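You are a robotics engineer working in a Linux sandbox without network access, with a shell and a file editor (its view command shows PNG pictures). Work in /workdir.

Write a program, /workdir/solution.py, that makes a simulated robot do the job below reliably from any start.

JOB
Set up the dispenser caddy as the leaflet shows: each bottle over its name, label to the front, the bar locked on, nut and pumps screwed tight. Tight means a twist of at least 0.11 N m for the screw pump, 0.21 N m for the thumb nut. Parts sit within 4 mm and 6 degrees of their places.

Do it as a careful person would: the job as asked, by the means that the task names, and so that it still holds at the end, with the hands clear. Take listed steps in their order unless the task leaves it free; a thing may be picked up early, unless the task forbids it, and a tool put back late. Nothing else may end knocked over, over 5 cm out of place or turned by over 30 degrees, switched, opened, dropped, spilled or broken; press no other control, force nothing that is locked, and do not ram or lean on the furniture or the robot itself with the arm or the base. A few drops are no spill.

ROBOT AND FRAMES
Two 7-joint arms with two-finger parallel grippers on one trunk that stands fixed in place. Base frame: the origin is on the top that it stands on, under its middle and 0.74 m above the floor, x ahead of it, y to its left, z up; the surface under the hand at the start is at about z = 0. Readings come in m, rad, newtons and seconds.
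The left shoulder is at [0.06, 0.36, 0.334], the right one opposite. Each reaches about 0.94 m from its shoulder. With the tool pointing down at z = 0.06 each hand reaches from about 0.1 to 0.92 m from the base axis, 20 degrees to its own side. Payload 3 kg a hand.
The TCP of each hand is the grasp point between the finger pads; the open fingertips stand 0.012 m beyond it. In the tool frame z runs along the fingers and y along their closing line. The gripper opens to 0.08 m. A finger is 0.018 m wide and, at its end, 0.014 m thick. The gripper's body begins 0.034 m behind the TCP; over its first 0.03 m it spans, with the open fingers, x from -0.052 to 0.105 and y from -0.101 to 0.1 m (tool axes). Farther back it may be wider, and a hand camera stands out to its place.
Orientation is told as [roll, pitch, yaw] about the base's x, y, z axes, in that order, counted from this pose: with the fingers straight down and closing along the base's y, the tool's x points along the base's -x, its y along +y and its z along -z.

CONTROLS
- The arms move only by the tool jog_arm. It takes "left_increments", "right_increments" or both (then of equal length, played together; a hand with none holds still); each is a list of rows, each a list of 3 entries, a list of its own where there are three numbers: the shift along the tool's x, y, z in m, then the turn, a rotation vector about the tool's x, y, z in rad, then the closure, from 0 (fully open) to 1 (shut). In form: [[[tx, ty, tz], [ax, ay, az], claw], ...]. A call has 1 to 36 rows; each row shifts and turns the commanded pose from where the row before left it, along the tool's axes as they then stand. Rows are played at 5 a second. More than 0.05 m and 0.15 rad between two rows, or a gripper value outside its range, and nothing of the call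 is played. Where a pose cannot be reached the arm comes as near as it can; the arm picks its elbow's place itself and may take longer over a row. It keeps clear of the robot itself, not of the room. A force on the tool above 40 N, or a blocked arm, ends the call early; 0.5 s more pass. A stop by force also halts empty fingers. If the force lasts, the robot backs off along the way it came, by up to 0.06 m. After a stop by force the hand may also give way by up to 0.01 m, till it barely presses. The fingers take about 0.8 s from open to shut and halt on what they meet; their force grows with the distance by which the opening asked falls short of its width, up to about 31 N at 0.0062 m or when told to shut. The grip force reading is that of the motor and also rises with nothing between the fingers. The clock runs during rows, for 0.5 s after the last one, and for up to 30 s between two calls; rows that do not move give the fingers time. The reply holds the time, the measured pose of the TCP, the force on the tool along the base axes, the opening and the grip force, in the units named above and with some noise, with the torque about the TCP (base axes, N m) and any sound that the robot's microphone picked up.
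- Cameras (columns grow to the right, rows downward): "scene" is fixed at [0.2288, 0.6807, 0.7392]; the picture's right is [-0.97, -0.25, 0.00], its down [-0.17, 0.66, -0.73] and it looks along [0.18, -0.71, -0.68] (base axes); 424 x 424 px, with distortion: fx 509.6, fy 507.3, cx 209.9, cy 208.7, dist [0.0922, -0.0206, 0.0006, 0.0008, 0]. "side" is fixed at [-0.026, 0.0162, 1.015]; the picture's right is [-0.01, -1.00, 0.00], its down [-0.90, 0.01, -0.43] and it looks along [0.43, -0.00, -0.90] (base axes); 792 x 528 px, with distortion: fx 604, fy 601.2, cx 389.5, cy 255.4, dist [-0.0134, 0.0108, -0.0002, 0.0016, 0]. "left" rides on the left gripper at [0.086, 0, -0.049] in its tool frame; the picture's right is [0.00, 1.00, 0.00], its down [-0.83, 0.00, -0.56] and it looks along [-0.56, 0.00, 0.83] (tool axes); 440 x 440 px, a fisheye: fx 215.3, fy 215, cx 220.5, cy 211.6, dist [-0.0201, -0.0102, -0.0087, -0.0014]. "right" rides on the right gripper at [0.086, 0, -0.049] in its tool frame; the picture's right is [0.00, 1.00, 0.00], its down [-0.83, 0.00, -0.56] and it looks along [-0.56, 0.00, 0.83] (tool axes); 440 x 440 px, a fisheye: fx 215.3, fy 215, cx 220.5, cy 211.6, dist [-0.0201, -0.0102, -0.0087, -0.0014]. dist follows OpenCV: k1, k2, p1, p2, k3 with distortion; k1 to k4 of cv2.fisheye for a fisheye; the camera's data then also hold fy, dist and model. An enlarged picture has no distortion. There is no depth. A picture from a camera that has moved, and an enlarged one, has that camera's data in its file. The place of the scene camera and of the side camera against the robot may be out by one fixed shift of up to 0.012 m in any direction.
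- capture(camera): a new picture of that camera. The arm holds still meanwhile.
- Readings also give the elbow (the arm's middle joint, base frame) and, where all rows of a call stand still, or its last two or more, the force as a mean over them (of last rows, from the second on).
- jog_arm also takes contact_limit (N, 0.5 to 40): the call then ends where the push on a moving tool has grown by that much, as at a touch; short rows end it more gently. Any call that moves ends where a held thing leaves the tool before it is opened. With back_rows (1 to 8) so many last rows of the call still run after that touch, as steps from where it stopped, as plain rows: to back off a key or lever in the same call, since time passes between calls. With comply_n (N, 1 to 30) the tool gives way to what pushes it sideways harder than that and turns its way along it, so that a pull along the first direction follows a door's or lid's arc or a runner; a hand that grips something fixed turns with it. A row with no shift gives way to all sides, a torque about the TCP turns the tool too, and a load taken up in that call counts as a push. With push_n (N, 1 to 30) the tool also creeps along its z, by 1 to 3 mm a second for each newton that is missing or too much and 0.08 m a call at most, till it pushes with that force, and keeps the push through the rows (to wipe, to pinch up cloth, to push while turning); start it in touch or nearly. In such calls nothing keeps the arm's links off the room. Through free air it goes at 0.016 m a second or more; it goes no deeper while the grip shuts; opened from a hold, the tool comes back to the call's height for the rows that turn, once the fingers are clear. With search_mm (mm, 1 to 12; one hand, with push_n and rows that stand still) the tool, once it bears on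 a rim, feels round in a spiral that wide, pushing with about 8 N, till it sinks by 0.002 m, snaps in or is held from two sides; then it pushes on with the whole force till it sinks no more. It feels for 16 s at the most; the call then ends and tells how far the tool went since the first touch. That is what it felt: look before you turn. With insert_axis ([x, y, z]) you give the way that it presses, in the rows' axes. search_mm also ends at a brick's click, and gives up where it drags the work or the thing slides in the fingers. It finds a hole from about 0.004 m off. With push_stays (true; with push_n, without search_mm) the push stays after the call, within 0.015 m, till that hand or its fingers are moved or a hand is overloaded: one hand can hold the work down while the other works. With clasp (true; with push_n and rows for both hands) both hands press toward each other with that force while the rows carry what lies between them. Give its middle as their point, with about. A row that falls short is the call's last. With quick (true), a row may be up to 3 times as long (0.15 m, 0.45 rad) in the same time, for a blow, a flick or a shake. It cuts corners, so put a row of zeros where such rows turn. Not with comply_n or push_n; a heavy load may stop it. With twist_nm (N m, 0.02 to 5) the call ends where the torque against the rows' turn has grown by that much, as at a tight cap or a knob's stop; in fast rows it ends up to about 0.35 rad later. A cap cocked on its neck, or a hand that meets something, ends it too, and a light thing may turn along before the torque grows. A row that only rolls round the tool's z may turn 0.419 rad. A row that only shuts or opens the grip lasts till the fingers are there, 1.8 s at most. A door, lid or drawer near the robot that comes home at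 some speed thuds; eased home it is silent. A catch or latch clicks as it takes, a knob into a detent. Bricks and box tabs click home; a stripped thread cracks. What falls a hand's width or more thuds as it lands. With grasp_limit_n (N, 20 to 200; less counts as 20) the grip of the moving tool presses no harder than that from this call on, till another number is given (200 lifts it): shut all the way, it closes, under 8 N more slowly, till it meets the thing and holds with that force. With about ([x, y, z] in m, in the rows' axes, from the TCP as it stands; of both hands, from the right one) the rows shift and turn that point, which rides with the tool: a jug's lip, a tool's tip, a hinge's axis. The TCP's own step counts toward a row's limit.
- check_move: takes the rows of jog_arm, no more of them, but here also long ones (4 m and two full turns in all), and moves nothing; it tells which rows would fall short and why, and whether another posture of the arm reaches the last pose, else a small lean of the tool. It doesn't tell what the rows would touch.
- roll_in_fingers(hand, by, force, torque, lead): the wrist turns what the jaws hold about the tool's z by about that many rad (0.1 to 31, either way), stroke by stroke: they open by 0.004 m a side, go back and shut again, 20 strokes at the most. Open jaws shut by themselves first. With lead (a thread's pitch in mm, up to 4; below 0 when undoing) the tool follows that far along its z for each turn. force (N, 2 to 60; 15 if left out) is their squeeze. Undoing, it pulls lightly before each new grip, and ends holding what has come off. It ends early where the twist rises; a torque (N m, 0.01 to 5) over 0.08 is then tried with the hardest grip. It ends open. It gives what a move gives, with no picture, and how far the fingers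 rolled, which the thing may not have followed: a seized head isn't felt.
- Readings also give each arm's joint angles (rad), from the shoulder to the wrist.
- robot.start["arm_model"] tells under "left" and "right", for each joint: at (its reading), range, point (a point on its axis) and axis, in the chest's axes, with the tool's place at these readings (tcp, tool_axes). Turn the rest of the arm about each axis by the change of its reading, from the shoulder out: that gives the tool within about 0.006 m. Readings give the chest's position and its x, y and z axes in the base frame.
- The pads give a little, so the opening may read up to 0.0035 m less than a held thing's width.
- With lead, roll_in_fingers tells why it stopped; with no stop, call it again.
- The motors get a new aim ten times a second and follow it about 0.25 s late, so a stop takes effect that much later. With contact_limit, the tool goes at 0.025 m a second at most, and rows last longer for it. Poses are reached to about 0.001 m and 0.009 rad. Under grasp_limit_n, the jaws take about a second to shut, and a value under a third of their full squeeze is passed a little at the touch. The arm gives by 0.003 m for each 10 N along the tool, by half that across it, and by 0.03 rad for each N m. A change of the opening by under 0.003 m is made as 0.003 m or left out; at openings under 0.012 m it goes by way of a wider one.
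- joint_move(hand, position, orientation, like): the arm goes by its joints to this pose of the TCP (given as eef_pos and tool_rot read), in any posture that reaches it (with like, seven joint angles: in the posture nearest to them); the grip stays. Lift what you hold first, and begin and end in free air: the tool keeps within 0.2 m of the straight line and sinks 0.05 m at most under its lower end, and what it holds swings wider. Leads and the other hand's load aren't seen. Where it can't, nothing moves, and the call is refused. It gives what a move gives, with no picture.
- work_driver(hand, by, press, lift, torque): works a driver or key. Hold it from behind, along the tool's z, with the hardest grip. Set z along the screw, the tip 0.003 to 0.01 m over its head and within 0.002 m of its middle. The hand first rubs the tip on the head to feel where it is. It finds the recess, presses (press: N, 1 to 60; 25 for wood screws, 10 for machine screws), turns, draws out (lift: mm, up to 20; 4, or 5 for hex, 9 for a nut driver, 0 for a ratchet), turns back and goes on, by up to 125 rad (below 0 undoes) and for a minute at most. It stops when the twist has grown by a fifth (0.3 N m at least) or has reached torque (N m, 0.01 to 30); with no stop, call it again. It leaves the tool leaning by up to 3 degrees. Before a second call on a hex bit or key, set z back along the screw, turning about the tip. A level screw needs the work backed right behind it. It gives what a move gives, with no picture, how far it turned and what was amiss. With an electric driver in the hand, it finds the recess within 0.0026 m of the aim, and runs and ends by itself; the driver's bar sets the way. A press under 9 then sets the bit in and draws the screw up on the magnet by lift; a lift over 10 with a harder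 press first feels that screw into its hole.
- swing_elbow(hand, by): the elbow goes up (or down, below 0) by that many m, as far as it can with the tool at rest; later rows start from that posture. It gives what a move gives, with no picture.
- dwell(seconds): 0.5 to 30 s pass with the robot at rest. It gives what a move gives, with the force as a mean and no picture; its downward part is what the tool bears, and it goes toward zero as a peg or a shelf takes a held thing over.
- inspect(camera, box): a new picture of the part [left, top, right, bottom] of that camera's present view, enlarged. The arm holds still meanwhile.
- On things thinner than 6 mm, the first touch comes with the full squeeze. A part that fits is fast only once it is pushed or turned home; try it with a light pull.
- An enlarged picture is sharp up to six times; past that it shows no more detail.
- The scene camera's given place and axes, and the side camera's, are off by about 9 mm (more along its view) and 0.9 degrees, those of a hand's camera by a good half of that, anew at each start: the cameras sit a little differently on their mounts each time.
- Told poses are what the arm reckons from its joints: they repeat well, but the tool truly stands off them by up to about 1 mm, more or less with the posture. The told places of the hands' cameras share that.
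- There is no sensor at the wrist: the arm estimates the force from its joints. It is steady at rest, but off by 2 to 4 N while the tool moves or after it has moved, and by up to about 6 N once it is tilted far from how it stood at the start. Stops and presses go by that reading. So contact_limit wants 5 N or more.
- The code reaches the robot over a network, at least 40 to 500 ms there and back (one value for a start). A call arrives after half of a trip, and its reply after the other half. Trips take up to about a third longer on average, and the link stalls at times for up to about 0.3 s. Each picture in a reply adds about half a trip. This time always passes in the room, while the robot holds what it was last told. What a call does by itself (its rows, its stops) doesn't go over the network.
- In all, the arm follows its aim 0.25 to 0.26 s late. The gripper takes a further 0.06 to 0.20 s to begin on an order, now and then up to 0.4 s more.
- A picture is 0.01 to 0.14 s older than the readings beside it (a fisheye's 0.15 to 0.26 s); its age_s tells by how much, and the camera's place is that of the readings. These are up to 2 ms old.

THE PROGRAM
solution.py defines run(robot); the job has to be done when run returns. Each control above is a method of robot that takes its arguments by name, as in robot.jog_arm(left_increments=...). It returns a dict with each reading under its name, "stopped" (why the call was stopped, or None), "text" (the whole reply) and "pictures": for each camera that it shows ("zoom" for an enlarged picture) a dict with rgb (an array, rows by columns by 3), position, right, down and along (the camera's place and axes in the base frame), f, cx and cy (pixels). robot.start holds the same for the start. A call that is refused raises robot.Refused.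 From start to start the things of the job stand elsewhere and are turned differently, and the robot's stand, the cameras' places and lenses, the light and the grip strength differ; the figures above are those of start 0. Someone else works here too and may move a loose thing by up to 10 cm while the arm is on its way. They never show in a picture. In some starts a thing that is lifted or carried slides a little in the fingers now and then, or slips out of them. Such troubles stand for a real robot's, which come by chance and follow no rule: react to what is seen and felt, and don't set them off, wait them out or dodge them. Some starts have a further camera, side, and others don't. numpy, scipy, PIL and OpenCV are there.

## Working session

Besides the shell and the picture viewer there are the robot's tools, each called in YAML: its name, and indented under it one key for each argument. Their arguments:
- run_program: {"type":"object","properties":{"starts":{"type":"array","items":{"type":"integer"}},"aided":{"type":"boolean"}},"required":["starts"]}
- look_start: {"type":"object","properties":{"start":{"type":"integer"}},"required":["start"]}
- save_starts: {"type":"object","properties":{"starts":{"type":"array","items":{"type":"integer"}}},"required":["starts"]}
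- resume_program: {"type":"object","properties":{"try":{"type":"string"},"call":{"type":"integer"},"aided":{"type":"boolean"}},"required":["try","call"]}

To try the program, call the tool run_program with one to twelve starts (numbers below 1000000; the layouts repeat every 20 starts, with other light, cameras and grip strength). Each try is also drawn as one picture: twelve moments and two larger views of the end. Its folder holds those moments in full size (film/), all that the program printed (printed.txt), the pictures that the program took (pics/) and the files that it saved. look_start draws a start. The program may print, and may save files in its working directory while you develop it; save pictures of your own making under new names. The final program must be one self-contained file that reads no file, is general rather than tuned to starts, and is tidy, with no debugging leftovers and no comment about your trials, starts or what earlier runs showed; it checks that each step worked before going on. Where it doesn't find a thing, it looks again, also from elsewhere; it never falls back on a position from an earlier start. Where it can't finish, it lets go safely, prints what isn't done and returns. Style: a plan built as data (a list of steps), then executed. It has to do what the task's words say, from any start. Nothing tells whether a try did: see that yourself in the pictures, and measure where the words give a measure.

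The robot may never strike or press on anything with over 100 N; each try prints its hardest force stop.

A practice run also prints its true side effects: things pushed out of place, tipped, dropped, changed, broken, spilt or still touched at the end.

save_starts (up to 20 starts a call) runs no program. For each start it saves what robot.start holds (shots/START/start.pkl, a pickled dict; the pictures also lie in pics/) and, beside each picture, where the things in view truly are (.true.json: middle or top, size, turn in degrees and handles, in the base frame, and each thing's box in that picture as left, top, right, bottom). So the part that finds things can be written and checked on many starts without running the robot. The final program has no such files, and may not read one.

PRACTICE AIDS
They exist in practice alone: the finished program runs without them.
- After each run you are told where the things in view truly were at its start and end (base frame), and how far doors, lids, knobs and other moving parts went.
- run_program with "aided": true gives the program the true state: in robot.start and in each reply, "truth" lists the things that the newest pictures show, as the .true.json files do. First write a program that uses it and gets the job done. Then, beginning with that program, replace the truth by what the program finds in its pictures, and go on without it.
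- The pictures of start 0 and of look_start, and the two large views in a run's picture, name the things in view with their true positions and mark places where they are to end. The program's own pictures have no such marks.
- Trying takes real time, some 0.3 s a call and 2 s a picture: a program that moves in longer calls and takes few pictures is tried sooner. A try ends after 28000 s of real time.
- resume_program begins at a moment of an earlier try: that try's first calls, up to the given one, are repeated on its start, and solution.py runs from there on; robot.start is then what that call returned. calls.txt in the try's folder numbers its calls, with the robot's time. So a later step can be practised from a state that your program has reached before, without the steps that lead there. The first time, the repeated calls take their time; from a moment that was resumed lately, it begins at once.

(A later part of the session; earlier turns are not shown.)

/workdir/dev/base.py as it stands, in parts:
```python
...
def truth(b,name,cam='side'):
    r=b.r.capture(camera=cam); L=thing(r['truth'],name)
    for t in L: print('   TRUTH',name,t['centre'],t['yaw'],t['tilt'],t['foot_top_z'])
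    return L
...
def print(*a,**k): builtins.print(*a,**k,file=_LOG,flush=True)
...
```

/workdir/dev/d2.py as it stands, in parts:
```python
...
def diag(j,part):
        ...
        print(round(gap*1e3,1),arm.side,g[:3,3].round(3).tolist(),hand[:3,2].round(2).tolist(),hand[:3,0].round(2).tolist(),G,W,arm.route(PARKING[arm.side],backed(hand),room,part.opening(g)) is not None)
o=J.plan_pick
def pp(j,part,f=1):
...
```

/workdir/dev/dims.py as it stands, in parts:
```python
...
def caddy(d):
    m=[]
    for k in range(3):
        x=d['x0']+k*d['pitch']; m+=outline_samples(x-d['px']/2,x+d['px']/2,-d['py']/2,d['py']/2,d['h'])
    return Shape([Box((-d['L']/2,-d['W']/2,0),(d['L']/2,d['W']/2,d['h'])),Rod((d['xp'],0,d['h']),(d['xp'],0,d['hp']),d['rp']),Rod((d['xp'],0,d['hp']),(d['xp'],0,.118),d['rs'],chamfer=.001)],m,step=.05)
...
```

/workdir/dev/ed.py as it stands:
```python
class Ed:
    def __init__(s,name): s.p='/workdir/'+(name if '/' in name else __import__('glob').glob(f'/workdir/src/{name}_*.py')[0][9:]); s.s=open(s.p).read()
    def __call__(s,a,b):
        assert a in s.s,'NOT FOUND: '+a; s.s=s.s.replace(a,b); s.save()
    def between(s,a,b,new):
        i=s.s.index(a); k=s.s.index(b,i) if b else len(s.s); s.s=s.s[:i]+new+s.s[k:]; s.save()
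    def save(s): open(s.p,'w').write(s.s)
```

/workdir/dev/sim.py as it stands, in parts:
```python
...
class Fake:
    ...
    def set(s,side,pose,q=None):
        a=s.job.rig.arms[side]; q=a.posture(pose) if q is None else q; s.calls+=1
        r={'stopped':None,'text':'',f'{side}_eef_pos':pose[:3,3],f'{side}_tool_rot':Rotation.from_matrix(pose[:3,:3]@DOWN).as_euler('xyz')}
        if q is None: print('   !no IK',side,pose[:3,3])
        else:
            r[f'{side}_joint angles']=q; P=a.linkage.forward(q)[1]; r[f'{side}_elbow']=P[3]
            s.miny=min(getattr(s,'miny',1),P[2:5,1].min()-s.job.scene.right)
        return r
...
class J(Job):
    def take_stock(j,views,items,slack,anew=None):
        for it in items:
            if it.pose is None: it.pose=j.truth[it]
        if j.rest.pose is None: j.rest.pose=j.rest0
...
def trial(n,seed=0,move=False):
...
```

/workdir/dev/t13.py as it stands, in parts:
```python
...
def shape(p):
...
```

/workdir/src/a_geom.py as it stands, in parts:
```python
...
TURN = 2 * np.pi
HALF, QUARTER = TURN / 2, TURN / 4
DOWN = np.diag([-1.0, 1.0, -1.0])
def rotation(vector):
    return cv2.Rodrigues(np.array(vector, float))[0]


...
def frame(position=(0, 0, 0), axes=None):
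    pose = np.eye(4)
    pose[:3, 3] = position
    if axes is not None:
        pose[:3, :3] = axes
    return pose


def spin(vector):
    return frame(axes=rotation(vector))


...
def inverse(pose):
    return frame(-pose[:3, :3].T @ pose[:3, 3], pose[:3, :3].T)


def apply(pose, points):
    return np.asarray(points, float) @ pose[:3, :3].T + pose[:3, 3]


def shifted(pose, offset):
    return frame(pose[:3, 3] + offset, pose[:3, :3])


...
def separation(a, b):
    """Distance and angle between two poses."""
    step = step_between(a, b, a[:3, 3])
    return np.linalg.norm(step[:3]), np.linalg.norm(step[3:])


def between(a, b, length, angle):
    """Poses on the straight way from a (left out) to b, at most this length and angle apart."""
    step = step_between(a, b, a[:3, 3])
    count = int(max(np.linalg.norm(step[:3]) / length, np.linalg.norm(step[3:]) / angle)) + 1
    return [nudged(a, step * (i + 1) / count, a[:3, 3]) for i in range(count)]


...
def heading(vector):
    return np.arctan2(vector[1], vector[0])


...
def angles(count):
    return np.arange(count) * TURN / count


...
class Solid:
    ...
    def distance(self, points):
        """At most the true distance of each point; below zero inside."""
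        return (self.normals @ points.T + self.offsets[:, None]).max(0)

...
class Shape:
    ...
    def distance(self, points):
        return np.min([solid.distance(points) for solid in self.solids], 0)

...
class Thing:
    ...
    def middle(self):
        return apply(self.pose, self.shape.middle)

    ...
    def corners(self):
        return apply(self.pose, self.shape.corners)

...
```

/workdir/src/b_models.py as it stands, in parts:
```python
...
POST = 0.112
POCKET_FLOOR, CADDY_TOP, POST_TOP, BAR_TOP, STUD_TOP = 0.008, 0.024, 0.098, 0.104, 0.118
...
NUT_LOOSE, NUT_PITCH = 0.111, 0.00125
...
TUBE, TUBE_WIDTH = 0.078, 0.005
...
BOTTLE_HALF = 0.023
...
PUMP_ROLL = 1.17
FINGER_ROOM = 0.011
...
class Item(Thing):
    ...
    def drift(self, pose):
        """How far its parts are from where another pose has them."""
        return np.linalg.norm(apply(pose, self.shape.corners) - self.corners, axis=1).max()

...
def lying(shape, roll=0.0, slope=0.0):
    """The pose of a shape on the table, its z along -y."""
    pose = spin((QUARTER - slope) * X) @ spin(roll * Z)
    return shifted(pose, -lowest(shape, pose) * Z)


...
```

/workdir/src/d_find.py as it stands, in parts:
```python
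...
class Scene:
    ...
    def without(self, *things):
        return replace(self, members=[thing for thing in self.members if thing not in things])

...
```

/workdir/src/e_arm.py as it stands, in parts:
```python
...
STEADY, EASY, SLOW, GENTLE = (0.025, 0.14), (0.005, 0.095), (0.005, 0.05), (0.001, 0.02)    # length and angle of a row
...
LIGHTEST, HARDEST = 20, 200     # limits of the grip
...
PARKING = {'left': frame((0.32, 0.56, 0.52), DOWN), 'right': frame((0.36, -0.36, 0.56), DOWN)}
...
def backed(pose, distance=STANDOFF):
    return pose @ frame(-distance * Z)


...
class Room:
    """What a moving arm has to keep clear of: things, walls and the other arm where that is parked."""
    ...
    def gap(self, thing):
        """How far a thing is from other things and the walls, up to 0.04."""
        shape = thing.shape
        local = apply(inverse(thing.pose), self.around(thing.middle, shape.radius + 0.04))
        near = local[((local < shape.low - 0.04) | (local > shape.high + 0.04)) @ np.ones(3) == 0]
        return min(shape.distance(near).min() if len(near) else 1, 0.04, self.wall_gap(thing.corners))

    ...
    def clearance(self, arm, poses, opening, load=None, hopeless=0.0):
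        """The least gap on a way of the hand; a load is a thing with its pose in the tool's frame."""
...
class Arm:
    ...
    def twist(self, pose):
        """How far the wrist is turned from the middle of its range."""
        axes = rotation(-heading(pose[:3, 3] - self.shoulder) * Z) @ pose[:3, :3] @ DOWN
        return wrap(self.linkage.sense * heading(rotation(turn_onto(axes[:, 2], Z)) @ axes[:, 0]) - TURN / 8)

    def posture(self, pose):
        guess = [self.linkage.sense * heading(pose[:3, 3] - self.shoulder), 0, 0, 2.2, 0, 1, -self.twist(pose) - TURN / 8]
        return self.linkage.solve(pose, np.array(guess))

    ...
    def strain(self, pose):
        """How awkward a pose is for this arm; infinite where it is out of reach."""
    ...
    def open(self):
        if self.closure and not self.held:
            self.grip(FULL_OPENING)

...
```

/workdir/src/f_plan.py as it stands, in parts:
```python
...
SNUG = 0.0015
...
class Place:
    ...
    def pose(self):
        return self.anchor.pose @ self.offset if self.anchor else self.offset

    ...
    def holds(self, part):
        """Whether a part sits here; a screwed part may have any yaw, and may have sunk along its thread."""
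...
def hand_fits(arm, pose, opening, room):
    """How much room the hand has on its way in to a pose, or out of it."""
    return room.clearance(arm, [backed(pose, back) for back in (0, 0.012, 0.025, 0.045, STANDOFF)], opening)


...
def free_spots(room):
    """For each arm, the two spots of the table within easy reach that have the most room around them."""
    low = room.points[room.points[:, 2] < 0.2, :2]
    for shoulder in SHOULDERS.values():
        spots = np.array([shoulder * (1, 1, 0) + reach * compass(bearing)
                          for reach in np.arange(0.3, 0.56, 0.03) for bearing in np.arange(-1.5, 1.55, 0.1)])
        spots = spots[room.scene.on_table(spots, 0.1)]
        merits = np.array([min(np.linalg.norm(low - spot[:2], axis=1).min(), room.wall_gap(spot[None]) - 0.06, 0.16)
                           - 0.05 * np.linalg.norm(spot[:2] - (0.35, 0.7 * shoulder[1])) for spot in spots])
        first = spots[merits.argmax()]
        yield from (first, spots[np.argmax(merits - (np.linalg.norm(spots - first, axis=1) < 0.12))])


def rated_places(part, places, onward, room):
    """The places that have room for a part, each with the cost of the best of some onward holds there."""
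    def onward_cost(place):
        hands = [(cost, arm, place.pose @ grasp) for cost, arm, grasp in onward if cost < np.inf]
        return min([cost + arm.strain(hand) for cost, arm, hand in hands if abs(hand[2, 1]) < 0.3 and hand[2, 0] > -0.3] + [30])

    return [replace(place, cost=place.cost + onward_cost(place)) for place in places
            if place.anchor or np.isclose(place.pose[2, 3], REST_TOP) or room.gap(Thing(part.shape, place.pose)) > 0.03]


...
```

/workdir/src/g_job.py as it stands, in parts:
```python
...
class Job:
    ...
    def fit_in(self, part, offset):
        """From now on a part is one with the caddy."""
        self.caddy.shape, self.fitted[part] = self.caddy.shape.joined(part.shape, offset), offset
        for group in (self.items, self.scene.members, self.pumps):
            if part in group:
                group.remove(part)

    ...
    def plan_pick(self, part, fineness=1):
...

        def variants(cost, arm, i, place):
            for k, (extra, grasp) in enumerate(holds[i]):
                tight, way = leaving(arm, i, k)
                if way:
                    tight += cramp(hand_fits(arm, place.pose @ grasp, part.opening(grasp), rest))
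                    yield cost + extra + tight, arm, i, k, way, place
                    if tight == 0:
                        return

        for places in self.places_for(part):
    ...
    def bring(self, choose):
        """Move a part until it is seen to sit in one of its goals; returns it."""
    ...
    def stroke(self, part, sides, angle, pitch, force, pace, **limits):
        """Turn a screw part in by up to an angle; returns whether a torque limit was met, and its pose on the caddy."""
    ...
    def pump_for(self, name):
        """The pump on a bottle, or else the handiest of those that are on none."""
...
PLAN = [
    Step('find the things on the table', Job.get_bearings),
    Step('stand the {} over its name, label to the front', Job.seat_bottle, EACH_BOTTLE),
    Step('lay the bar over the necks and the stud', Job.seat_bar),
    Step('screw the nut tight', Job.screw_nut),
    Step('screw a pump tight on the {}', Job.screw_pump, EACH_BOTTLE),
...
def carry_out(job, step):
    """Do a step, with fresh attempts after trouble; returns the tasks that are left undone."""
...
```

```bash
cd /workdir/dev && cat > /tmp/e1.py <<'EOF'
from ed import Ed
b=Ed('b')
b('''@dataclass(eq=False)
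class Item(Thing):''','''@dataclass
class Grip:
    """A point of a part at which the fingers can close on it."""
    spot: np.ndarray
    width: float
    sides: int      # from how many ways round its z they can come; with none they pinch it from end to end

    @property
    def round(self):
        return self.sides > 4


@dataclass(eq=False)
class Item(Thing):''')
b.between("    spots: tuple = ()","    goals: tuple","    grips: tuple = ()           # the best first\n")
b.between("    def width(self, grasp):","    def drift(",'''    @property
    def sides(self):
        return self.grips[0].sides if self.grips else 0

    @property
    def spot(self):
        return self.grips[0].spot if self.grips else self.shape.middle

    def grip(self, grasp):
        """The grip that goes with a grasp, a pose of the hand in the part's frame."""
        pads, endwise = apply(grasp, 0.003 * Z), abs(grasp[2, 1]) > 0.7
        return min(self.grips, key=lambda grip: np.linalg.norm(pads - grip.spot) + (endwise == bool(grip.sides)))

    def width(self, grasp):
        return self.grip(grasp).width

    def opening(self, grasp):
        return self.width(grasp) + FINGER_ROOM

''')
b("spots=[0.085 * Z, 0.07 * Z], sides=4, girth=2 * BOTTLE_HALF)","grips=[Grip(z * Z, 2 * BOTTLE_HALF, 4) for z in (0.085, 0.07, 0.045, 0.02)] + [Grip(0.103 * Z, 0.0228, 12)])")
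b("spots=[np.array([x, 0, 0.004]) for x in (0.006, -0.064, 0.075)], sides=2, girth=0.038)","grips=[Grip(np.array([x, 0, 0.004]), 0.038, 2) for x in (0.006, -0.064, 0.075)])")
b("spots=[0.0145 * Z, 0.0075 * Z], sides=12, girth=0.03)","grips=[Grip(z * Z, 0.03, 12) for z in (0.0145, 0.0075)])")
b.between("    return Item(shape, name='pump'",None,'''    grips = [Grip(z * Z, 0.0295 if z > 0 else TUBE_WIDTH, 12) for z in (0.016, 0.01, -0.03, -0.05, -0.068)]
    return Item(shape, name='pump', rests=[lying(shape, roll) for roll in (-PUMP_ROLL, PUMP_ROLL)],
                twins=[spin(a * Z) for a in angles(8)[1:]], grips=grips + [Grip(0.0205 * Z, 0.041, 0)])


''')
d=Ed('d'); d('item.spots','item.grips')
f=Ed('f')
f.between("    up, holds = pose[2, :3], []","    return [[(cost + 4",'''    up, holds = pose[2, :3], []
    level = heading(up) if abs(up[2]) < 0.98 else 0.0
    for sides in {grip.sides for grip in part.grips if fineness > 1 or grip.sides <= part.sides}:
        offers = [(0.3 * rank + 40 * back, grip.spot, back) for rank, grip in enumerate(part.grips) if grip.sides == sides
                  for back in BACKS if back < 0.01 or part.shape.distance(grip.spot[None]) < 0.003 - back]
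        if not sides:
            holds += [[(3, backed(frame(offers[0][1], rotation(side * Z) @ rotation(end * X)), 0.0163))]
                      for side in level + angles(24) for end in (QUARTER, -QUARTER)]
        for side, lean in itertools.product(level + angles(sides * fineness) if sides > 4 else angles(sides), angles(24 * fineness)):
            axes = rotation(side * Z) @ rotation(lean * Y) @ DOWN
            holds.append([(cost, backed(frame(spot, axes), back)) for cost, spot, back in offers])
''')
f("SNUG = 0.0015\n","SNUG = 0.0015\nBACKS = (0, 0.0025, 0.005, 0.0095, 0.018, 0.025)   # how far short of a grip's spot the hand may stay\n")
f("item.spots[0] if item.spots else item.shape.middle","item.spot")
g=Ed('g')
g("part.spots[0]","part.spot"); g("apply(place.pose, part.spots[:1])","apply(place.pose, part.spot)")
g("if part.sides > 4 and part.width(arm.grasp) != part.length:","if part.grip(arm.grasp).round:")
g('''                return self.fit_in(nut, frame((POST, 0, BAR_TOP)))''','''                self.stroke(nut, sides, NUT_SNUG, NUT_PITCH, HARDEST, EASY)
                return self.fit_in(nut, frame((POST, 0, BAR_TOP)))''')
g("self.stroke(nut, dict.fromkeys(angles(12), 0), angle,","self.stroke(nut, sides, angle,")
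g('''then it has to resist short, slow ones twice in a row."""
        nut, resisted = self.bring(lambda: self.nut), 0''','''once it has resisted short, slow ones twice in a row, give it a last twist."""
        nut, sides, resisted = self.bring(lambda: self.nut), dict.fromkeys(angles(12), 0), 0''')
g("NUT_TORQUE = 0.37\n","NUT_TORQUE, NUT_SNUG = 0.37, 0.3\n")
EOF
PYTHONPATH=. python3 /tmp/e1.py; grep -n "def angles" -A4 ../src/a_geom.py; grep -n "def distance" -B1 -A4 ../src/a_geom.py; cat lib.py
```

```text
104:def angles(count):
105-    return np.arange(count) * TURN / count
106-
107-
108-def tilt_of(pose):
145-
146:    def distance(self, points):
147-        """At most the true distance of each point; below zero inside."""
148-        return (self.normals @ points.T + self.offsets[:, None]).max(0)
149-
150-    def entry(self, eye, rays, margin):
--
232-
233:    def distance(self, points):
234-        return np.min([solid.distance(points) for solid in self.solids], 0)
235-
236-    def entry(self, eye, rays, margin):
237-        return np.min([solid.entry(eye, rays, margin) for solid in self.solids], 0)
import sys,glob,pickle,time,os
for _f in sorted(glob.glob('/workdir/src/[a-z]_*.py')): exec(compile(open(_f).read(),_f,'exec'))
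np.set_printoptions(precision=2,suppress=True,linewidth=200)
def draw(view,things,scene=None,sc=2,col=(0,0,255)):
    im=cv2.resize(view.rgb[:,:,::-1].astype(np.uint8),None,fx=sc,fy=sc,interpolation=cv2.INTER_CUBIC)
    for t in things:
        U,N,O,J=visible_edges(view,t,(scene or Scene(list(things))).without(t))
        for u,o in zip(U,O): cv2.circle(im,tuple(np.round(((u+.5)*sc-.5)*8).astype(int)),5,col if o else (255,0,0),-1,cv2.LINE_AA,3)
    return im
def grid(ims,cols):
    ims=list(ims); ims+=[ims[0]*0]*(-len(ims)%cols); return np.vstack([np.hstack(ims[i:i+cols]) for i in range(0,len(ims),cols)])
lg=lambda T:np.r_[T[:3,3]*1e3,rotation_vector(T[:3,:3])*1e3]
```

```bash
cd /workdir/dev && cat > /tmp/e1.py <<'EOF'
from ed import Ed
e=Ed('e')
e("        self.held = self.grasp = None\n","        self.held = self.grasp = self.held_width = None\n")
e("abs(self.opening - item.width(self.grasp)) > 0.006","abs(self.opening - self.held_width) > 0.006")
e("self.held, self.grasp = part, inverse(part.pose) @ self.pose","self.held, self.grasp, self.held_width = part, inverse(part.pose) @ self.pose, self.opening")
s=Ed('dev/sim.py')
s("a.held.width(a.grasp) if a.held","a.held_width if a.held")
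s("'/TUBE' if r[1][2,3]<-.015 else '')","'/TUBE' if r[1][2,3]<-.015 else '/NECK' if part.sides==4 and part.grip(r[1]).round else '')")
s("def trial(n,seed=0,move=False):","def setup(n,seed=0,move=False):")
s("    j.rest.pose=None; t0=time.time(); msg='OK'","    j.rest.pose=None; return j,rb\ndef trial(n,seed=0,move=False):\n    j,rb=setup(n,seed,move); t0=time.time(); msg='OK'")
EOF
PYTHONPATH=. python3 /tmp/e1.py
cat > drop.py <<'EOF'
"""drop.py KIND first count : a part is dropped somewhere on its way; can the planner go on?"""
import sys; __name__='x'; exec(open('sim.py').read())
kind,first,count=sys.argv[1],int(sys.argv[2]),int(sys.argv[3])
def dropped(seed):
    rng=np.random.default_rng(seed); n=seed%20; j,rb=setup(n); j.take_stock([],j.items,0); j.scene.back=max(t.corners[:,0].max() for t in (j.caddy,j.leaflet))
    for a in j.arms: j.rig.readings.update(rb.set(a.side,PARKING[a.side]))
    B=list(j.bottles.values()); rng.shuffle(B); done=B[:rng.integers(3)] if kind=='bottle' else B+[j.bar]*(kind!='bar')+[j.nut]*(kind=='pump')
    for p in done: j.fit_in(p,p.goals[0].offset)
    part={'bottle':B[2],'bar':j.bar,'nut':j.nut,'pump':j.pumps[0]}[kind]; room=Room(j.scene.without(part)); p0=part.middle
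    for k in range(2000):
        c=p0+(j.caddy.middle-p0)*rng.choice([0,rng.random(),1])+rng.normal(size=3)*.045
        rest=part.rests[1]@spin(rng.integers(4)*QUARTER*Z) if kind=='bottle' else part.rests[0] if kind=='bar' else part.rests[rng.integers(min(3,len(part.rests)))]
        P=spin(rng.uniform(0,TURN)*Z)@rest; part.pose=shifted(P,(c-apply(P,part.shape.middle))*(1,1,0))
        inside=min(t.shape.distance(apply(inverse(t.pose),apply(part.pose,part.shape.skin))).min() for t in room.scene.things)
        if room.gap(part)>.0005 and inside>0: break
    j.truth[part]=part.pose; return j,part,room,done
if sys.argv[0]=='drop.py':
  for seed in range(first,first+count):
    j,part,room,done=dropped(seed); t0=time.time(); msg='OK'; d=f'{part.middle} z{part.pose[:3,2]} gap {room.gap(part)*1e3:.0f}'
    try: j.bring(lambda:j.pump_for('shampoo') and (setattr(part,'goals',[j.necks['shampoo']]) or part)) if kind=='pump' else j.bring(lambda:part)
    except Trouble as e: msg=f'TROUBLE {e} {d}'
    print(seed,msg,f'{time.time()-t0:.0f}s',' '.join(j.log),flush=True)
EOF
export OMP_NUM_THREADS=1; (timeout 500 python3 drop.py bottle 100 40 > /tmp/s1.txt 2>&1 & timeout 500 python3 drop.py bottle 140 40 > /tmp/s2.txt 2>&1; wait); cat /tmp/s1.txt /tmp/s2.txt | cut -c1-220
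```

```text
100 OK 7s sham:l30>TABLE30 [1.6] sham:l30>TABLE60 sham:l0>cadd0
101 OK 8s [2.0] body:l30>TABLE30 body:l30>TABLE60 body:l0>cadd0
102 OK 4s sham:l30>TABLE60 sham:l0>cadd0
   !no IK right [ 0.48 -0.46  0.13]
103 TROUBLE there is no clear way for the right arm [0.23 0.29 0.02] z[1.   0.04 0.  ] gap 31 100s [1.8] cond:r15>TABLE15 cond:r45>TABLE45
104 OK 5s cond:l45>TABLE45 cond:l0>cadd0
105 OK 8s body:l0>TABLE0 body:l45>TABLE45 body:l0>cadd0
106 OK 3s [1.7] body:r45>cadd45
107 OK 9s FINE sham:l46/NECK>TABLE45 sham:l15>cadd15
108 OK 8s body:l0>TABLE0 body:l30>TABLE60 body:l15>cadd15
109 OK 6s sham:l45>TABLE45 sham:l15>cadd15
110 OK 3s sham:l30>cadd60
111 OK 9s body:l45>TABLE45 body:l0>cadd0
112 OK 26s sham:l45(20s)>TABLE45 sham:l30>TABLE60 sham:l0>cadd0
113 OK 1s sham:l45>cadd45
114 OK 5s sham:l45>TABLE45 sham:r0>cadd0
115 OK 2s [2.4] body:l30>cadd60
   !no IK left [0.29 0.08 0.11]
116 OK 4s cond:l30>TABLE60 cond:l0>cadd0
117 TROUBLE there is no way to take the conditioner bottle and put it down [0.29 0.31 0.02] z[0.63 0.78 0.  ] gap 23 10s FINE
118 OK 14s body:l0>TABLE0 body:l0>TABLE0 body:l0>TABLE0 body:l30>TABLE60 body:l0>cadd0
119 TROUBLE the shampoo bottle does not stay in its place [0.25 0.18 0.02] z[-0.88  0.48  0.  ] gap 40 19s sham:r15>TABLE15 sham:r0>TABLE0 sham:r0>TABLE0 sham:r0>TABLE0 sham:r0>TABLE0 sham:r0>TABLE0 sham:r0>TABLE0
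120 OK 4s body:l30>TABLE60 body:l0>cadd0
121 OK 1s sham:l45>cadd45
122 TROUBLE there is no way to take the shampoo bottle and put it down [0.29 0.35 0.02] z[ 0.46 -0.89  0.  ] gap 17 5s FINE
   !no IK right [ 0.48 -0.46  0.13]
123 TROUBLE there is no clear way for the right arm [0.24 0.34 0.02] z[0.99 0.17 0.  ] gap 40 99s cond:r15>TABLE15 cond:r45>TABLE45
124 OK 8s sham:l45>TABLE45 sham:l15>TABLE15 sham:r15>cadd15
125 OK 4s body:l30>TABLE60 body:l0>cadd0
126 OK 8s FINE cond:l48/NECK>TABLE45 cond:l0>cadd0
127 OK 11s sham:r15>TABLE15 sham:r45>TABLE45 sham:r0>cadd0
128 OK 9s body:l0>TABLE0 body:l30>TABLE60 body:l15>cadd15
129 TROUBLE there is no way to take the body wash bottle and put it down [0.26 0.22 0.02] z[0.78 0.62 0.  ] gap 2 6s FINE
130 OK 2s sham:l30>cadd60
140 OK 4s body:l45>TABLE45 body:l15>cadd15
141 OK 7s sham:r15>TABLE15 sham:r30>TABLE60 sham:r0>cadd0
142 OK 5s body:l30>TABLE60 body:l0>cadd0
   !no IK right [ 0.48 -0.46  0.13]
143 TROUBLE there is no clear way for the right arm [0.33 0.12 0.02] z[ 0.67 -0.74  0.  ] gap 1 103s sham:r15>TABLE15 sham:r0>TABLE0 sham:r45>TABLE45
144 OK 7s sham:l45>TABLE45 sham:l30>TABLE60 sham:l30>cadd30
145 OK 7s cond:r30/slide>TABLE30 [2.8] cond:r45>cadd45
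146 OK 12s cond:r15>TABLE15 cond:r30>TABLE60 cond:r0>cadd0
147 TROUBLE there is no way to take the conditioner bottle and put it down [0.01 0.15 0.02] z[ 0.39 -0.92  0.  ] gap 40 15s FINE
148 OK 5s cond:r30>TABLE60 cond:r15>cadd15
149 OK 5s cond:l30>TABLE60 cond:l15>cadd15
150 TROUBLE the conditioner bottle does not stay in its place [0.21 0.27 0.02] z[ 0.63 -0.78  0.  ] gap 8 18s cond:r15/slide>TABLE15 cond:r0>TABLE0 cond:r0>TABLE0 cond:r30>TABLE30 cond:r0>TABLE0 cond:r30>TABLE30 cond:r30
151 OK 30s [1.8] body:l45(23s)>TABLE45 body:l45>TABLE45 body:l0>cadd0
152 OK 6s sham:l15>TABLE15 sham:l45>cadd45
153 TROUBLE there is no way to take the conditioner bottle and put it down [0.17 0.27 0.02] z[-0.76 -0.65  0.  ] gap 26 5s FINE
154 OK 5s sham:l30>TABLE60 sham:l0>cadd0
155 OK 7s body:l0>TABLE0 body:l45>TABLE45 body:l0>cadd0
156 OK 11s body:l0>TABLE0 body:r30>cadd60
157 OK 5s body:l15>TABLE15 body:l45>cadd45
158 TROUBLE the shampoo bottle does not stay in its place [0.36 0.31 0.02] z[ 0.37 -0.93  0.  ] gap 23 20s sham:r0>TABLE0 sham:r0>TABLE0 sham:r0>TABLE0 sham:r0>TABLE0 sham:r0>TABLE0 sham:r0>TABLE0 sham:r30>TABLE30
159 OK 5s body:l30>TABLE60 body:l15>cadd15
160 OK 4s body:l45>TABLE45 body:l0>cadd0
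161 OK 5s body:l30>TABLE60 body:l0>cadd0
162 OK 9s FINE cond:l36/NECK>TABLE60 cond:l0>cadd0
163 TROUBLE there is no way to take the conditioner bottle and put it down [0.22 0.35 0.02] z[-0.37 -0.93  0.  ] gap 4 5s FINE
164 TROUBLE the body wash bottle does not stay in its place [0.35 0.22 0.02] z[-0.92  0.39  0.  ] gap 3 19s body:r0>TABLE0 body:r0>TABLE0 body:r0>TABLE0 body:r0>TABLE0 body:r0>TABLE0 body:r30>TABLE30 body:r0>TABLE0
165 OK 7s cond:l30>TABLE30 cond:l30>TABLE60 cond:l0>cadd0
166 OK 2s body:l45>cadd45
167 OK 5s [2.7] body:r30>TABLE60 body:r0>cadd0
168 OK 7s body:l15>TABLE15 body:l30>TABLE60 body:l0>cadd0
169 OK 5s sham:r30>TABLE60 sham:r0>cadd0
170 OK 6s sham:l45>TABLE45 sham:l0>cadd0
171 TROUBLE the shampoo bottle does not stay in its place [0.31 0.19 0.02] z[0.9  0.44 0.  ] gap 9 34s sham:r30>TABLE30 sham:r0>TABLE0 sham:r0>TABLE0 sham:r0>TABLE0 sham:r0>TABLE0 sham:r0>TABLE0 sham:r0>TABLE0
172 OK 4s sham:l45>TABLE45 sham:l0>cadd0
173 OK 8s cond:l0>TABLE0 cond:l30>TABLE60 cond:l15>cadd15
174 OK 3s sham:l30>TABLE60 sham:l15>cadd15
175 OK 2s sham:l45>cadd45
   !no IK left [0.36 0.   0.16]
176 OK 5s FINE sham:l48/NECK>cadd45
177 OK 4s sham:l45>TABLE45 sham:l45>cadd45
178 OK 7s cond:l0>TABLE0 cond:l45>TABLE45 cond:l15>cadd15
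179 OK 6s body:l30>TABLE60 body:l0>cadd0
```

```bash
cd /workdir/dev && cat > d6.py <<'EOF'
import sys; A=sys.argv[1:]; sys.argv=['x',A[0],0,0]; exec(open('drop.py').read())
sd=J.set_down
def s2(j,arm,place):
    print('   put',arm.side,place.pose[:3,3],'z',place.pose[:3,2],'cost',round(place.cost,2),'strain',round(arm.strain(place.pose@arm.grasp),2)); return sd(j,arm,place)
J.set_down=s2
for seed in map(int,A[1:]):
    j,part,room,done=dropped(seed); print(seed,'right',j.scene.right,'back',j.scene.back,{i.name[:6]:i.middle[:2].round(2).tolist() for i in j.items},[s[:2].round(2).tolist() for s in free_spots(room)])
    try: j.bring(lambda:part)
    except Trouble as e: print(e)
    print(j.log)
EOF
OMP_NUM_THREADS=1 timeout 500 python3 d6.py bottle 119 158 164 2>&1 | cut -c1-400
```

```text
119 right -0.642 back 0.6679999999999999 {'leafle': [0.57, 0.0], 'caddy': [0.35, -0.02], 'pump s': [0.35, -0.32], 'shampo': [0.25, 0.18], 'body w': [0.39, 0.19], 'bar': [0.16, -0.01], 'pump': [0.33, -0.26], 'nut': [0.21, -0.26]} [[0.36, 0.39], [0.35, 0.52], [0.31, -0.53], [0.26, 0.14]]
   put right [ 0.31 -0.53  0.02] z [ 0.71 -0.71  0.  ] cost 1.47 strain 0.69
   put right [ 0.31 -0.53  0.02] z [ 0.71 -0.71  0.  ] cost 1.47 strain 0.16
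   put right [ 0.31 -0.53  0.02] z [ 0. -1.  0.] cost 1.45 strain 0.31
   put right [ 0.31 -0.53  0.02] z [ 0.71 -0.71  0.  ] cost 1.47 strain 0.16
   put right [ 0.31 -0.53  0.02] z [ 0.71 -0.71  0.  ] cost 1.47 strain 0.16
   put right [ 0.31 -0.53  0.02] z [ 0. -1.  0.] cost 1.45 strain 0.31
   put right [ 0.31 -0.53  0.02] z [ 0. -1.  0.] cost 1.45 strain 0.47
the shampoo bottle does not stay in its place
['sham:r15>TABLE15', 'sham:r0>TABLE0', 'sham:r0>TABLE0', 'sham:r0>TABLE0', 'sham:r0>TABLE0', 'sham:r0>TABLE0', 'sham:r0>TABLE0']
158 right -0.58 back 0.7324150083112094 {'leafle': [0.62, 0.18], 'caddy': [0.42, 0.02], 'pump s': [0.45, -0.27], 'shampo': [0.36, 0.31], 'condit': [0.26, 0.24], 'body w': [0.44, 0.25], 'bar': [0.23, 0.01], 'pump': [0.41, -0.21], 'nut': [0.3, -0.21]} [[0.35, 0.42], [0.33, 0.55], [0.35, -0.45], [0.53, -0.46]]
   put right [ 0.53 -0.46  0.02] z [ 0. -1.  0.] cost 1.52 strain 0.2
   put right [ 0.35 -0.45  0.02] z [ 0.71 -0.71  0.  ] cost 1.47 strain 0.17
   put right [ 0.35 -0.45  0.02] z [ 0.71 -0.71  0.  ] cost 1.47 strain 0.16
   put right [ 0.35 -0.45  0.02] z [ 0.71 -0.71  0.  ] cost 1.47 strain 0.17
   put right [ 0.35 -0.45  0.02] z [ 0.71 -0.71  0.  ] cost 1.47 strain 0.16
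   put right [ 0.35 -0.45  0.02] z [ 0.71 -0.71  0.  ] cost 1.47 strain 0.17
   put right [ 0.35 -0.45  0.02] z [ 0.71 -0.71  0.  ] cost 1.47 strain 0.74
the shampoo bottle does not stay in its place
['sham:r0>TABLE0', 'sham:r0>TABLE0', 'sham:r0>TABLE0', 'sham:r0>TABLE0', 'sham:r0>TABLE0', 'sham:r0>TABLE0', 'sham:r30>TABLE30']
164 right -0.558 back 0.6182704137013584 {'leafle': [0.52, 0.13], 'caddy': [0.33, 0.06], 'pump s': [0.38, -0.2], 'shampo': [0.22, 0.41], 'body w': [0.35, 0.22], 'bar': [0.18, 0.12], 'pump': [0.35, -0.14], 'nut': [0.22, -0.08]} [[0.39, 0.5], [0.1, -0.15], [0.38, -0.46], [0.11, -0.06]]
   put right [ 0.38 -0.46  0.02] z [ 0.71 -0.71  0.  ] cost 1.48 strain 0.16
   put right [ 0.38 -0.46  0.02] z [ 0.71 -0.71  0.  ] cost 1.48 strain 0.17
   put right [ 0.38 -0.46  0.02] z [ 0.71 -0.71  0.  ] cost 1.48 strain 0.18
   put right [ 0.38 -0.46  0.02] z [ 0.71 -0.71  0.  ] cost 1.48 strain 0.17
   put right [ 0.38 -0.46  0.02] z [ 0.71 -0.71  0.  ] cost 1.48 strain 0.18
   put right [ 0.38 -0.46  0.02] z [ 0. -1.  0.] cost 1.44 strain 1.25
   put right [ 0.38 -0.46  0.02] z [ 0.71 -0.71  0.  ] cost 1.48 strain 0.17
the body wash bottle does not stay in its place
['body:r0>TABLE0', 'body:r0>TABLE0', 'body:r0>TABLE0', 'body:r0>TABLE0', 'body:r0>TABLE0', 'body:r30>TABLE30', 'body:r0>TABLE0']
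```

```bash
cd /workdir/dev && cat > /tmp/e1.py <<'EOF'
from ed import Ed
f=Ed('f')
f.between("    def onward_cost(place):","    return [replace(place","""    def onward_cost(place):
        hands = [(cost, arm, place.pose @ grasp, part.opening(grasp)) for cost, arm, grasp in onward if cost < np.inf]
        hands = [(cost + arm.strain(hand), arm, hand, opening) for cost, arm, hand, opening in hands
                 if abs(hand[2, 1]) < 0.3 and hand[2, 0] > -0.3]
        for cost, arm, hand, opening in sorted(hands, key=lambda option: option[0])[:4]:
            if cost < 30 and room.clearance(arm, [hand, backed(hand), shifted(backed(hand), 0.05 * Z)], opening) > 0.004:
                return cost
        return 30

""")
f('''    if min(gap, hand_fits(arm, hand, part.opening(grasp), room)) > SNUG:
''','''    if min(gap, hand_fits(arm, hand, part.opening(grasp), room)) > SNUG and arm.posture(backed(hand)) is not None:
''')
e=Ed('e')
e('''                    and all(self.posture(pose) is not None for pose in line[::3])):''','''                    and all(self.posture(pose) is not None for pose in line[::3]
                            if pose is line[0] or separation(pose, self.pose)[0] > 0.04)):''')
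EOF
PYTHONPATH=. python3 /tmp/e1.py
cat > d7.py <<'EOF'
import sys; A=sys.argv[1:]; sys.argv=['x',A[0],0,0]; exec(open('drop.py').read()); exec(open('d2.py').read().split('\n',1)[1].split('o=J.plan_pick')[0].replace('[:14]','[:5]'))
for seed in map(int,A[1:]):
    j,part,room,done=dropped(seed); print(seed,{i.name[:6]:i.middle[:2].round(2).tolist() for i in j.items}); diag(j,part)
EOF
OMP_NUM_THREADS=1 timeout 500 python3 d6.py bottle 119 158 164 103 2>&1 | cut -c1-200 | grep -v "'right'\|right -0" & OMP_NUM_THREADS=1 timeout 500 python3 d7.py bottle 117 122 129 153 163 2>&1 | cut -c1-250 > /tmp/s2.txt; wait; cat /tmp/s2.txt
```

```text
   put right [ 0.31 -0.53  0.02] z [ 1. -0.  0.] cost 1.46 strain 0.17
   put right [0.26 0.14 0.  ] z [0. 0. 1.] cost 1.81 strain 1.42
   put right [0.38 0.07 0.01] z [0. 0. 1.] cost 0.0 strain 0.28
['sham:r0>TABLE0', 'sham:r45>TABLE45', 'sham:r0>cadd0']
   !no IK left [0.33 0.38 0.08]
   put left [0.33 0.55 0.02] z [ 0.71 -0.71  0.  ] cost 1.43 strain 1.07
   put left [0.33 0.55 0.  ] z [0. 0. 1.] cost 0.71 strain 1.42
   put left [0.44 0.11 0.01] z [0. 0. 1.] cost 0.0 strain 0.33
['[2.0]', 'sham:l30>TABLE30', 'sham:l45>TABLE45', 'sham:l15>cadd15']
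there is no clear way for the right arm
[]
   put right [ 0.34 -0.48  0.02] z [ 1. -0.  0.] cost 1.47 strain 0.3
   put right [ 0.34 -0.48  0.02] z [ 1. -0.  0.] cost 1.47 strain 0.15
   put right [ 0.34 -0.48  0.02] z [ 1. -0.  0.] cost 1.47 strain 0.76
   put right [ 0.34 -0.48  0.02] z [ 1. -0.  0.] cost 1.47 strain 0.15
   put right [ 0.34 -0.48  0.02] z [ 1. -0.  0.] cost 1.47 strain 0.76
   put right [ 0.34 -0.48  0.02] z [ 1. -0.  0.] cost 1.47 strain 0.15
   put right [ 0.34 -0.48  0.02] z [ 1. -0.  0.] cost 1.47 strain 0.76
the conditioner bottle does not stay in its place
['[1.8]', 'cond:r15>TABLE15', 'cond:r0>TABLE0', 'cond:r30>TABLE30', 'cond:r0>TABLE0', 'cond:r30>TABLE30', 'cond:r0>TABLE0', 'cond:r30>TABLE30']
117 {'leafle': [0.63, 0.07], 'caddy': [0.39, 0.11], 'pump s': [0.38, -0.22], 'shampo': [0.23, 0.43], 'condit': [0.29, 0.31], 'body w': [0.38, 0.31], 'bar': [0.22, 0.1], 'pump': [0.4, -0.11], 'nut': [0.27, -0.09]}
conditioner bottle [0.25 0.27 0.02] [0.63 0.78 0.  ] [ 0. -0. -1.] gap 0.023080936922976865 [[], [[0.013, 0.016, 0.003]], [[-0.013, -0.016, 0.003]], [[0.02, 0.0, 0.003]], [[0.017, 0.01, 0.003]]]
3138 8
5.5 left [-0.013, 0.0, 0.007] [0.45, 0.55, -0.71] [0.45, 0.55, 0.71] [(np.float64(5.5), 'conditioner bottle'), (np.float64(9.7), 'bar'), (np.float64(28.9), 'body')] [np.float64(8.6), np.float64(-1.0), np.float64(8.8), np.float64(8.8), np.float64(5.6)
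5.5 left [-0.016, 0.0, 0.026] [0.48, 0.6, -0.64] [0.4, 0.5, 0.77] [(np.float64(5.5), 'conditioner bottle'), (np.float64(11.8), 'bar'), (np.float64(36.0), 'body wash bottle')] [np.float64(7.2), np.float64(-2.7), np.float64(7.2), np.float64(7.2), np.fl
5.3 left [-0.007, 0.0, 0.013] [0.45, 0.55, -0.71] [0.45, 0.55, 0.71] [(np.float64(5.3), 'bar'), (np.float64(5.5), 'conditioner bottle'), (np.float64(28.9), 'body')] [np.float64(5.9), np.float64(-3.7), np.float64(5.8), np.float64(5.8), np.float64(2.8)
4.7 left [-0.012, 0.0, 0.006] [0.48, 0.6, -0.64] [0.4, 0.5, 0.77] [(np.float64(4.7), 'bar'), (np.float64(5.5), 'conditioner bottle'), (np.float64(22.9), 'body')] [np.float64(11.6), np.float64(6.9), np.float64(6.6), np.float64(7.0), np.float64(7.0)] T
3.4 left [-0.004, 0.0, 0.016] [0.45, 0.55, -0.71] [0.45, 0.55, 0.71] [(np.float64(3.4), 'bar'), (np.float64(5.5), 'conditioner bottle'), (np.float64(28.9), 'body')] [np.float64(4.3), np.float64(-0.4), np.float64(4.5), np.float64(4.5), np.float64(1.4)
122 {'leafle': [0.64, 0.07], 'caddy': [0.43, 0.06], 'pump s': [0.38, -0.21], 'shampo': [0.29, 0.35], 'condit': [0.16, 0.26], 'body w': [0.33, 0.25], 'bar': [0.26, 0.02], 'pump': [0.37, -0.15], 'nut': [0.26, -0.17]}
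shampoo bottle [0.27 0.4  0.02] [ 0.46 -0.89  0.  ] [0.89 0.46 0.  ] gap 0.017305840007053305 [[], [[0.009, -0.018, 0.003]], [[-0.009, 0.018, 0.003]], [[0.02, 0.0, 0.003]], [[0.017, 0.01, 0.003]]]
1624 1
5.5 left [0.0, 0.016, 0.029] [-0.23, 0.45, -0.87] [-0.39, 0.77, 0.5] [(np.float64(5.5), 'shampoo bottle'), (np.float64(9.9), 'body wash bottle'), (np.float64(29.5), 'conditioner bottle')] [np.float64(5.4), np.float64(-5.9), np.float64(-5.0), np.float
1.3 left [0.0, 0.008, 0.025] [-0.23, 0.45, -0.87] [-0.39, 0.77, 0.5] [(np.float64(1.3), 'shampoo bottle'), (np.float64(9.9), 'body wash bottle'), (np.float64(29.5), 'conditioner bottle')] [np.float64(7.3), np.float64(-4.2), np.float64(-2.6), np.float
1.2 left [0.005, 0.008, 0.101] [-0.36, -0.38, -0.85] [-0.53, 0.84, -0.15] [(np.float64(1.2), 'body wash bottle'), (np.float64(1.3), 'shampoo bottle'), (40.0, 'bar')] [np.float64(6.6), np.float64(-1.7), np.float64(2.8), np.float64(2.8), np.float64(2.8
-0.0 left [0.0, 0.015, 0.03] [-0.26, 0.51, -0.82] [-0.37, 0.73, 0.57] [(np.float64(-0.0), 'body wash bottle'), (np.float64(5.5), 'shampoo bottle'), (np.float64(29.5), 'conditioner bottle')] [np.float64(5.7), np.float64(-4.5), np.float64(3.7), np.floa
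-0.5 left [0.0, 0.0, 0.02] [-0.12, 0.23, -0.97] [-0.44, 0.86, 0.26] [(np.float64(4.0), 'shampoo bottle'), (np.float64(29.5), 'conditioner bottle'), (np.float64(36.6), 'body wash bottle')] [np.float64(-0.1), np.float64(-3.3), np.float64(-9.1), np.floa
129 {'leafle': [0.6, 0.02], 'caddy': [0.37, -0.02], 'pump s': [0.38, -0.32], 'shampo': [0.32, 0.29], 'condit': [0.18, 0.17], 'body w': [0.26, 0.22], 'bar': [0.17, -0.07], 'pump': [0.35, -0.27], 'nut': [0.16, -0.23]}
body wash bottle [0.22 0.19 0.02] [0.78 0.62 0.  ] [-0.62  0.78  0.  ] gap 0.001672539329826292 [[], [[0.02, 0.0, 0.003]], [[-0.017, 0.01, 0.003]], [[-0.02, 0.0, 0.003]], [[-0.0, -0.02, 0.003]]]
3856 0
0.3 left [-0.005, 0.008, 0.101] [-0.1, 0.54, -0.84] [0.83, 0.5, 0.22] [(np.float64(0.6), 'body wash bottle'), (np.float64(1.4), 'shampoo bottle'), (40.0, 'bar')] [np.float64(1.0), np.float64(-4.7), np.float64(-0.1), np.float64(1.2), np.float64(1.2)] 
0.3 right [-0.005, 0.008, 0.101] [-0.1, 0.54, -0.84] [0.83, 0.5, 0.22] [(np.float64(0.6), 'body wash bottle'), (np.float64(1.4), 'shampoo bottle'), (40.0, 'bar')] [np.float64(1.0), np.float64(-4.7), np.float64(-0.1), np.float64(1.2), np.float64(1.2)]
-0.4 left [-0.002, 0.009, 0.1] [0.17, 0.34, -0.93] [0.77, 0.54, 0.34] [(np.float64(-1.9), 'body wash bottle'), (np.float64(1.3), 'shampoo bottle'), (np.float64(33.6), 'conditioner bottle')] [np.float64(1.1), np.float64(-5.2), np.float64(-5.7), np.flo
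-0.4 right [-0.002, 0.009, 0.1] [0.17, 0.34, -0.93] [0.77, 0.54, 0.34] [(np.float64(-1.9), 'body wash bottle'), (np.float64(1.3), 'shampoo bottle'), (np.float64(33.6), 'conditioner bottle')] [np.float64(1.1), np.float64(-5.2), np.float64(-5.7), np.fl
-0.4 left [-0.003, 0.009, 0.101] [-0.0, 0.42, -0.91] [0.81, 0.53, 0.24] [(np.float64(-0.4), 'body wash bottle'), (np.float64(1.3), 'shampoo bottle'), (40.0, 'bar')] [np.float64(1.0), np.float64(-5.3), np.float64(-0.5), np.float64(1.0), np.float64(1.1
153 {'leafle': [0.62, 0.12], 'caddy': [0.4, 0.0], 'pump s': [0.5, -0.25], 'condit': [0.17, 0.27], 'body w': [0.29, 0.29], 'bar': [0.23, 0.1], 'pump': [0.49, -0.19], 'nut': [0.3, -0.22]}
conditioner bottle [0.21 0.31 0.02] [-0.76 -0.65  0.  ] [-0.  0. -1.] gap 0.026354912251333018 [[], [[-0.015, -0.013, 0.003]], [[0.015, 0.013, 0.003]], [[0.02, 0.0, 0.003]], [[0.017, 0.01, 0.003]]]
2673 0
-4.7 left [-0.008, 0.005, 0.101] [-0.51, 0.2, -0.84] [-0.65, -0.72, 0.22] [(np.float64(-3.7), 'bar'), (np.float64(-2.3), 'body'), (np.float64(0.1), 'conditioner bottle')] [np.float64(-0.9), np.float64(-2.8), np.float64(-2.8), np.float64(-2.8), np.flo
-5.1 left [-0.008, 0.005, 0.101] [-0.45, 0.26, -0.85] [0.69, 0.7, -0.15] [(np.float64(-2.3), 'body'), (np.float64(-2.0), 'bar'), (np.float64(1.2), 'conditioner bottle')] [np.float64(-1.8), np.float64(-4.9), np.float64(-4.9), np.float64(-4.9), np.floa
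-5.1 left [-0.008, 0.005, 0.101] [-0.45, 0.26, -0.85] [-0.69, -0.7, 0.15] [(np.float64(-2.3), 'body'), (np.float64(-2.0), 'bar'), (np.float64(1.2), 'conditioner bottle')] [np.float64(-1.8), np.float64(-4.9), np.float64(-4.9), np.float64(-4.9), np.flo
-5.9 left [-0.008, 0.004, 0.1] [-0.56, 0.14, -0.81] [-0.61, -0.74, 0.3] [(np.float64(-5.9), 'bar'), (np.float64(-2.3), 'body'), (np.float64(-0.8), 'conditioner bottle')] [np.float64(-2.1), np.float64(-4.4), np.float64(-4.4), np.float64(-4.4), np.floa
-6.4 left [-0.008, 0.005, 0.101] [-0.51, 0.2, -0.84] [0.65, 0.72, -0.22] [(np.float64(-6.4), 'conditioner bottle'), (np.float64(-3.7), 'bar'), (np.float64(-2.3), 'body')] [np.float64(-0.9), np.float64(-2.8), np.float64(-2.8), np.float64(-2.8), np.flo
163 {'leafle': [0.62, 0.2], 'caddy': [0.4, 0.12], 'pump s': [0.42, -0.21], 'shampo': [0.29, 0.41], 'condit': [0.22, 0.35], 'body w': [0.37, 0.36], 'bar': [0.24, 0.11], 'pump': [0.41, -0.15], 'nut': [0.17, -0.09]}
conditioner bottle [0.25 0.4  0.02] [-0.37 -0.93  0.  ] [-0.93  0.37  0.  ] gap 0.004319743672091829 [[], [[-0.007, -0.019, 0.003]], [[0.0, 0.02, 0.003]], [[-0.01, 0.017, 0.003]], [[-0.017, 0.01, 0.003]]]
2393 9
3.6 left [-0.005, -0.008, 0.105] [-0.39, 0.35, -0.85] [-0.45, -0.88, -0.15] [(np.float64(3.6), 'conditioner bottle'), (np.float64(5.9), 'bar'), (np.float64(26.2), 'caddy')] [np.float64(-0.2), np.float64(-2.3), np.float64(-2.9), np.float64(-2.7), np.f
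3.6 left [-0.005, -0.008, 0.104] [-0.43, 0.27, -0.86] [-0.41, -0.91, -0.08] [(np.float64(3.6), 'conditioner bottle'), (np.float64(10.4), 'bar'), (np.float64(26.2), 'caddy')] [np.float64(-2.1), np.float64(-2.6), np.float64(-3.4), np.float64(-4.0), np.
3.5 left [-0.005, -0.008, 0.103] [-0.46, 0.19, -0.87] [-0.37, -0.93, 0.0] [(np.float64(3.5), 'conditioner bottle'), (np.float64(14.6), 'bar'), (np.float64(26.2), 'caddy')] [np.float64(-1.1), np.float64(-3.3), np.float64(-1.7), np.float64(-2.3), np.fl
3.4 left [-0.002, -0.004, 0.103] [-0.46, 0.19, -0.87] [-0.37, -0.93, 0.0] [(np.float64(3.4), 'conditioner bottle'), (np.float64(14.6), 'bar'), (np.float64(26.2), 'caddy')] [np.float64(-0.9), np.float64(-3.2), np.float64(-1.2), np.float64(-1.3), np.fl
3.2 left [-0.003, -0.008, 0.108] [-0.09, 0.57, -0.81] [0.48, 0.74, 0.47] [(np.float64(3.2), 'bar'), (np.float64(3.2), 'conditioner bottle'), (np.float64(34.2), 'shampoo bottle')] [np.float64(-4.7), np.float64(-1.8), np.float64(-1.9), np.float64(-7.0)
```

```bash
cd /workdir/dev && cat > /tmp/e1.py <<'EOF'
from ed import Ed
f=Ed('f')
f('For each arm, the two spots','For each arm, the three spots')
f.between("        first = spots[merits.argmax()]","\n\ndef rated_places","""        for _ in range(3):
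            best = spots[merits.argmax()]
            merits -= np.linalg.norm(spots - best, axis=1) < 0.12
            yield best
""")
g=Ed('g')
g('''                    yield cost + extra + tight, arm, i, k, way, place
                    if tight == 0:
                        return
''','''                    found.append((cost + extra + tight, arm, i, k, way, place))
                    if tight == 0:
                        break
            return sorted(found, key=lambda variant: variant[0])[:2]
''')
g('''        def variants(cost, arm, i, place):
''','''        def variants(cost, arm, i, place):
            found = []
''')
s=Ed('dev/drop.py')
s('''    try: j.bring(lambda:j.pump_for('shampoo') and (setattr(part,'goals',[j.necks['shampoo']]) or part)) if kind=='pump' else j.bring(lambda:part)
    except Trouble as e: msg=f'TROUBLE {e} {d}'
''','''    step=replace(PLAN[{'bottle':1,'bar':2,'nut':3,'pump':4}[kind]]); said=[]
    if kind=='bottle': step.names=sorted([(n,) for n,b in j.bottles.items() if b not in done],key=lambda n:j.bottles[n[0]] is part)
    if kind=='nut': step.action=lambda j:j.bring(lambda:part)
    if kind=='pump': step.action=lambda j,n:j.fit_in(j.bring(lambda:j.pump_for(n)),j.necks[n].offset)
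    _p=print; print=lambda *a:said.append(str(a[-1])[:40]) if a[0]!='done:' else 0
    left=carry_out(j,step); print=_p
    if said: msg=('FAIL ' if left else 'ok ')+f'{set(said)} {d}'
''')
EOF
PYTHONPATH=. python3 /tmp/e1.py
export OMP_NUM_THREADS=1; (timeout 570 python3 drop.py bottle 100 40 > /tmp/s1.txt 2>&1 & timeout 570 python3 drop.py bottle 140 40 > /tmp/s2.txt 2>&1; wait); cat /tmp/s1.txt /tmp/s2.txt | grep -c "^[0-9]* OK";  cat /tmp/s1.txt /tmp/s2.txt | grep -v "^[0-9]* OK" | cut -c1-260
```

```text
77
143 ok {'[ 0.41 -0.46  0.08]'} [0.33 0.12 0.02] z[ 0.67 -0.74  0.  ] gap 1 8s sham:r15>TABLE15 sham:r30>TABLE60 sham:r0>cadd0
147 FAIL {'there is no way to take the conditioner '} [0.01 0.15 0.02] z[ 0.39 -0.92  0.  ] gap 40 111s sham:l45>cadd45 FINE FINE FINE FINE FINE FINE FINE FINE
154 FAIL {'there is no way to take the shampoo bott'} [ 0.31 -0.04  0.02] z[-0.08  1.    0.  ] gap 17 47s body:l0>cadd0 FINE FINE FINE FINE FINE FINE FINE FINE
```

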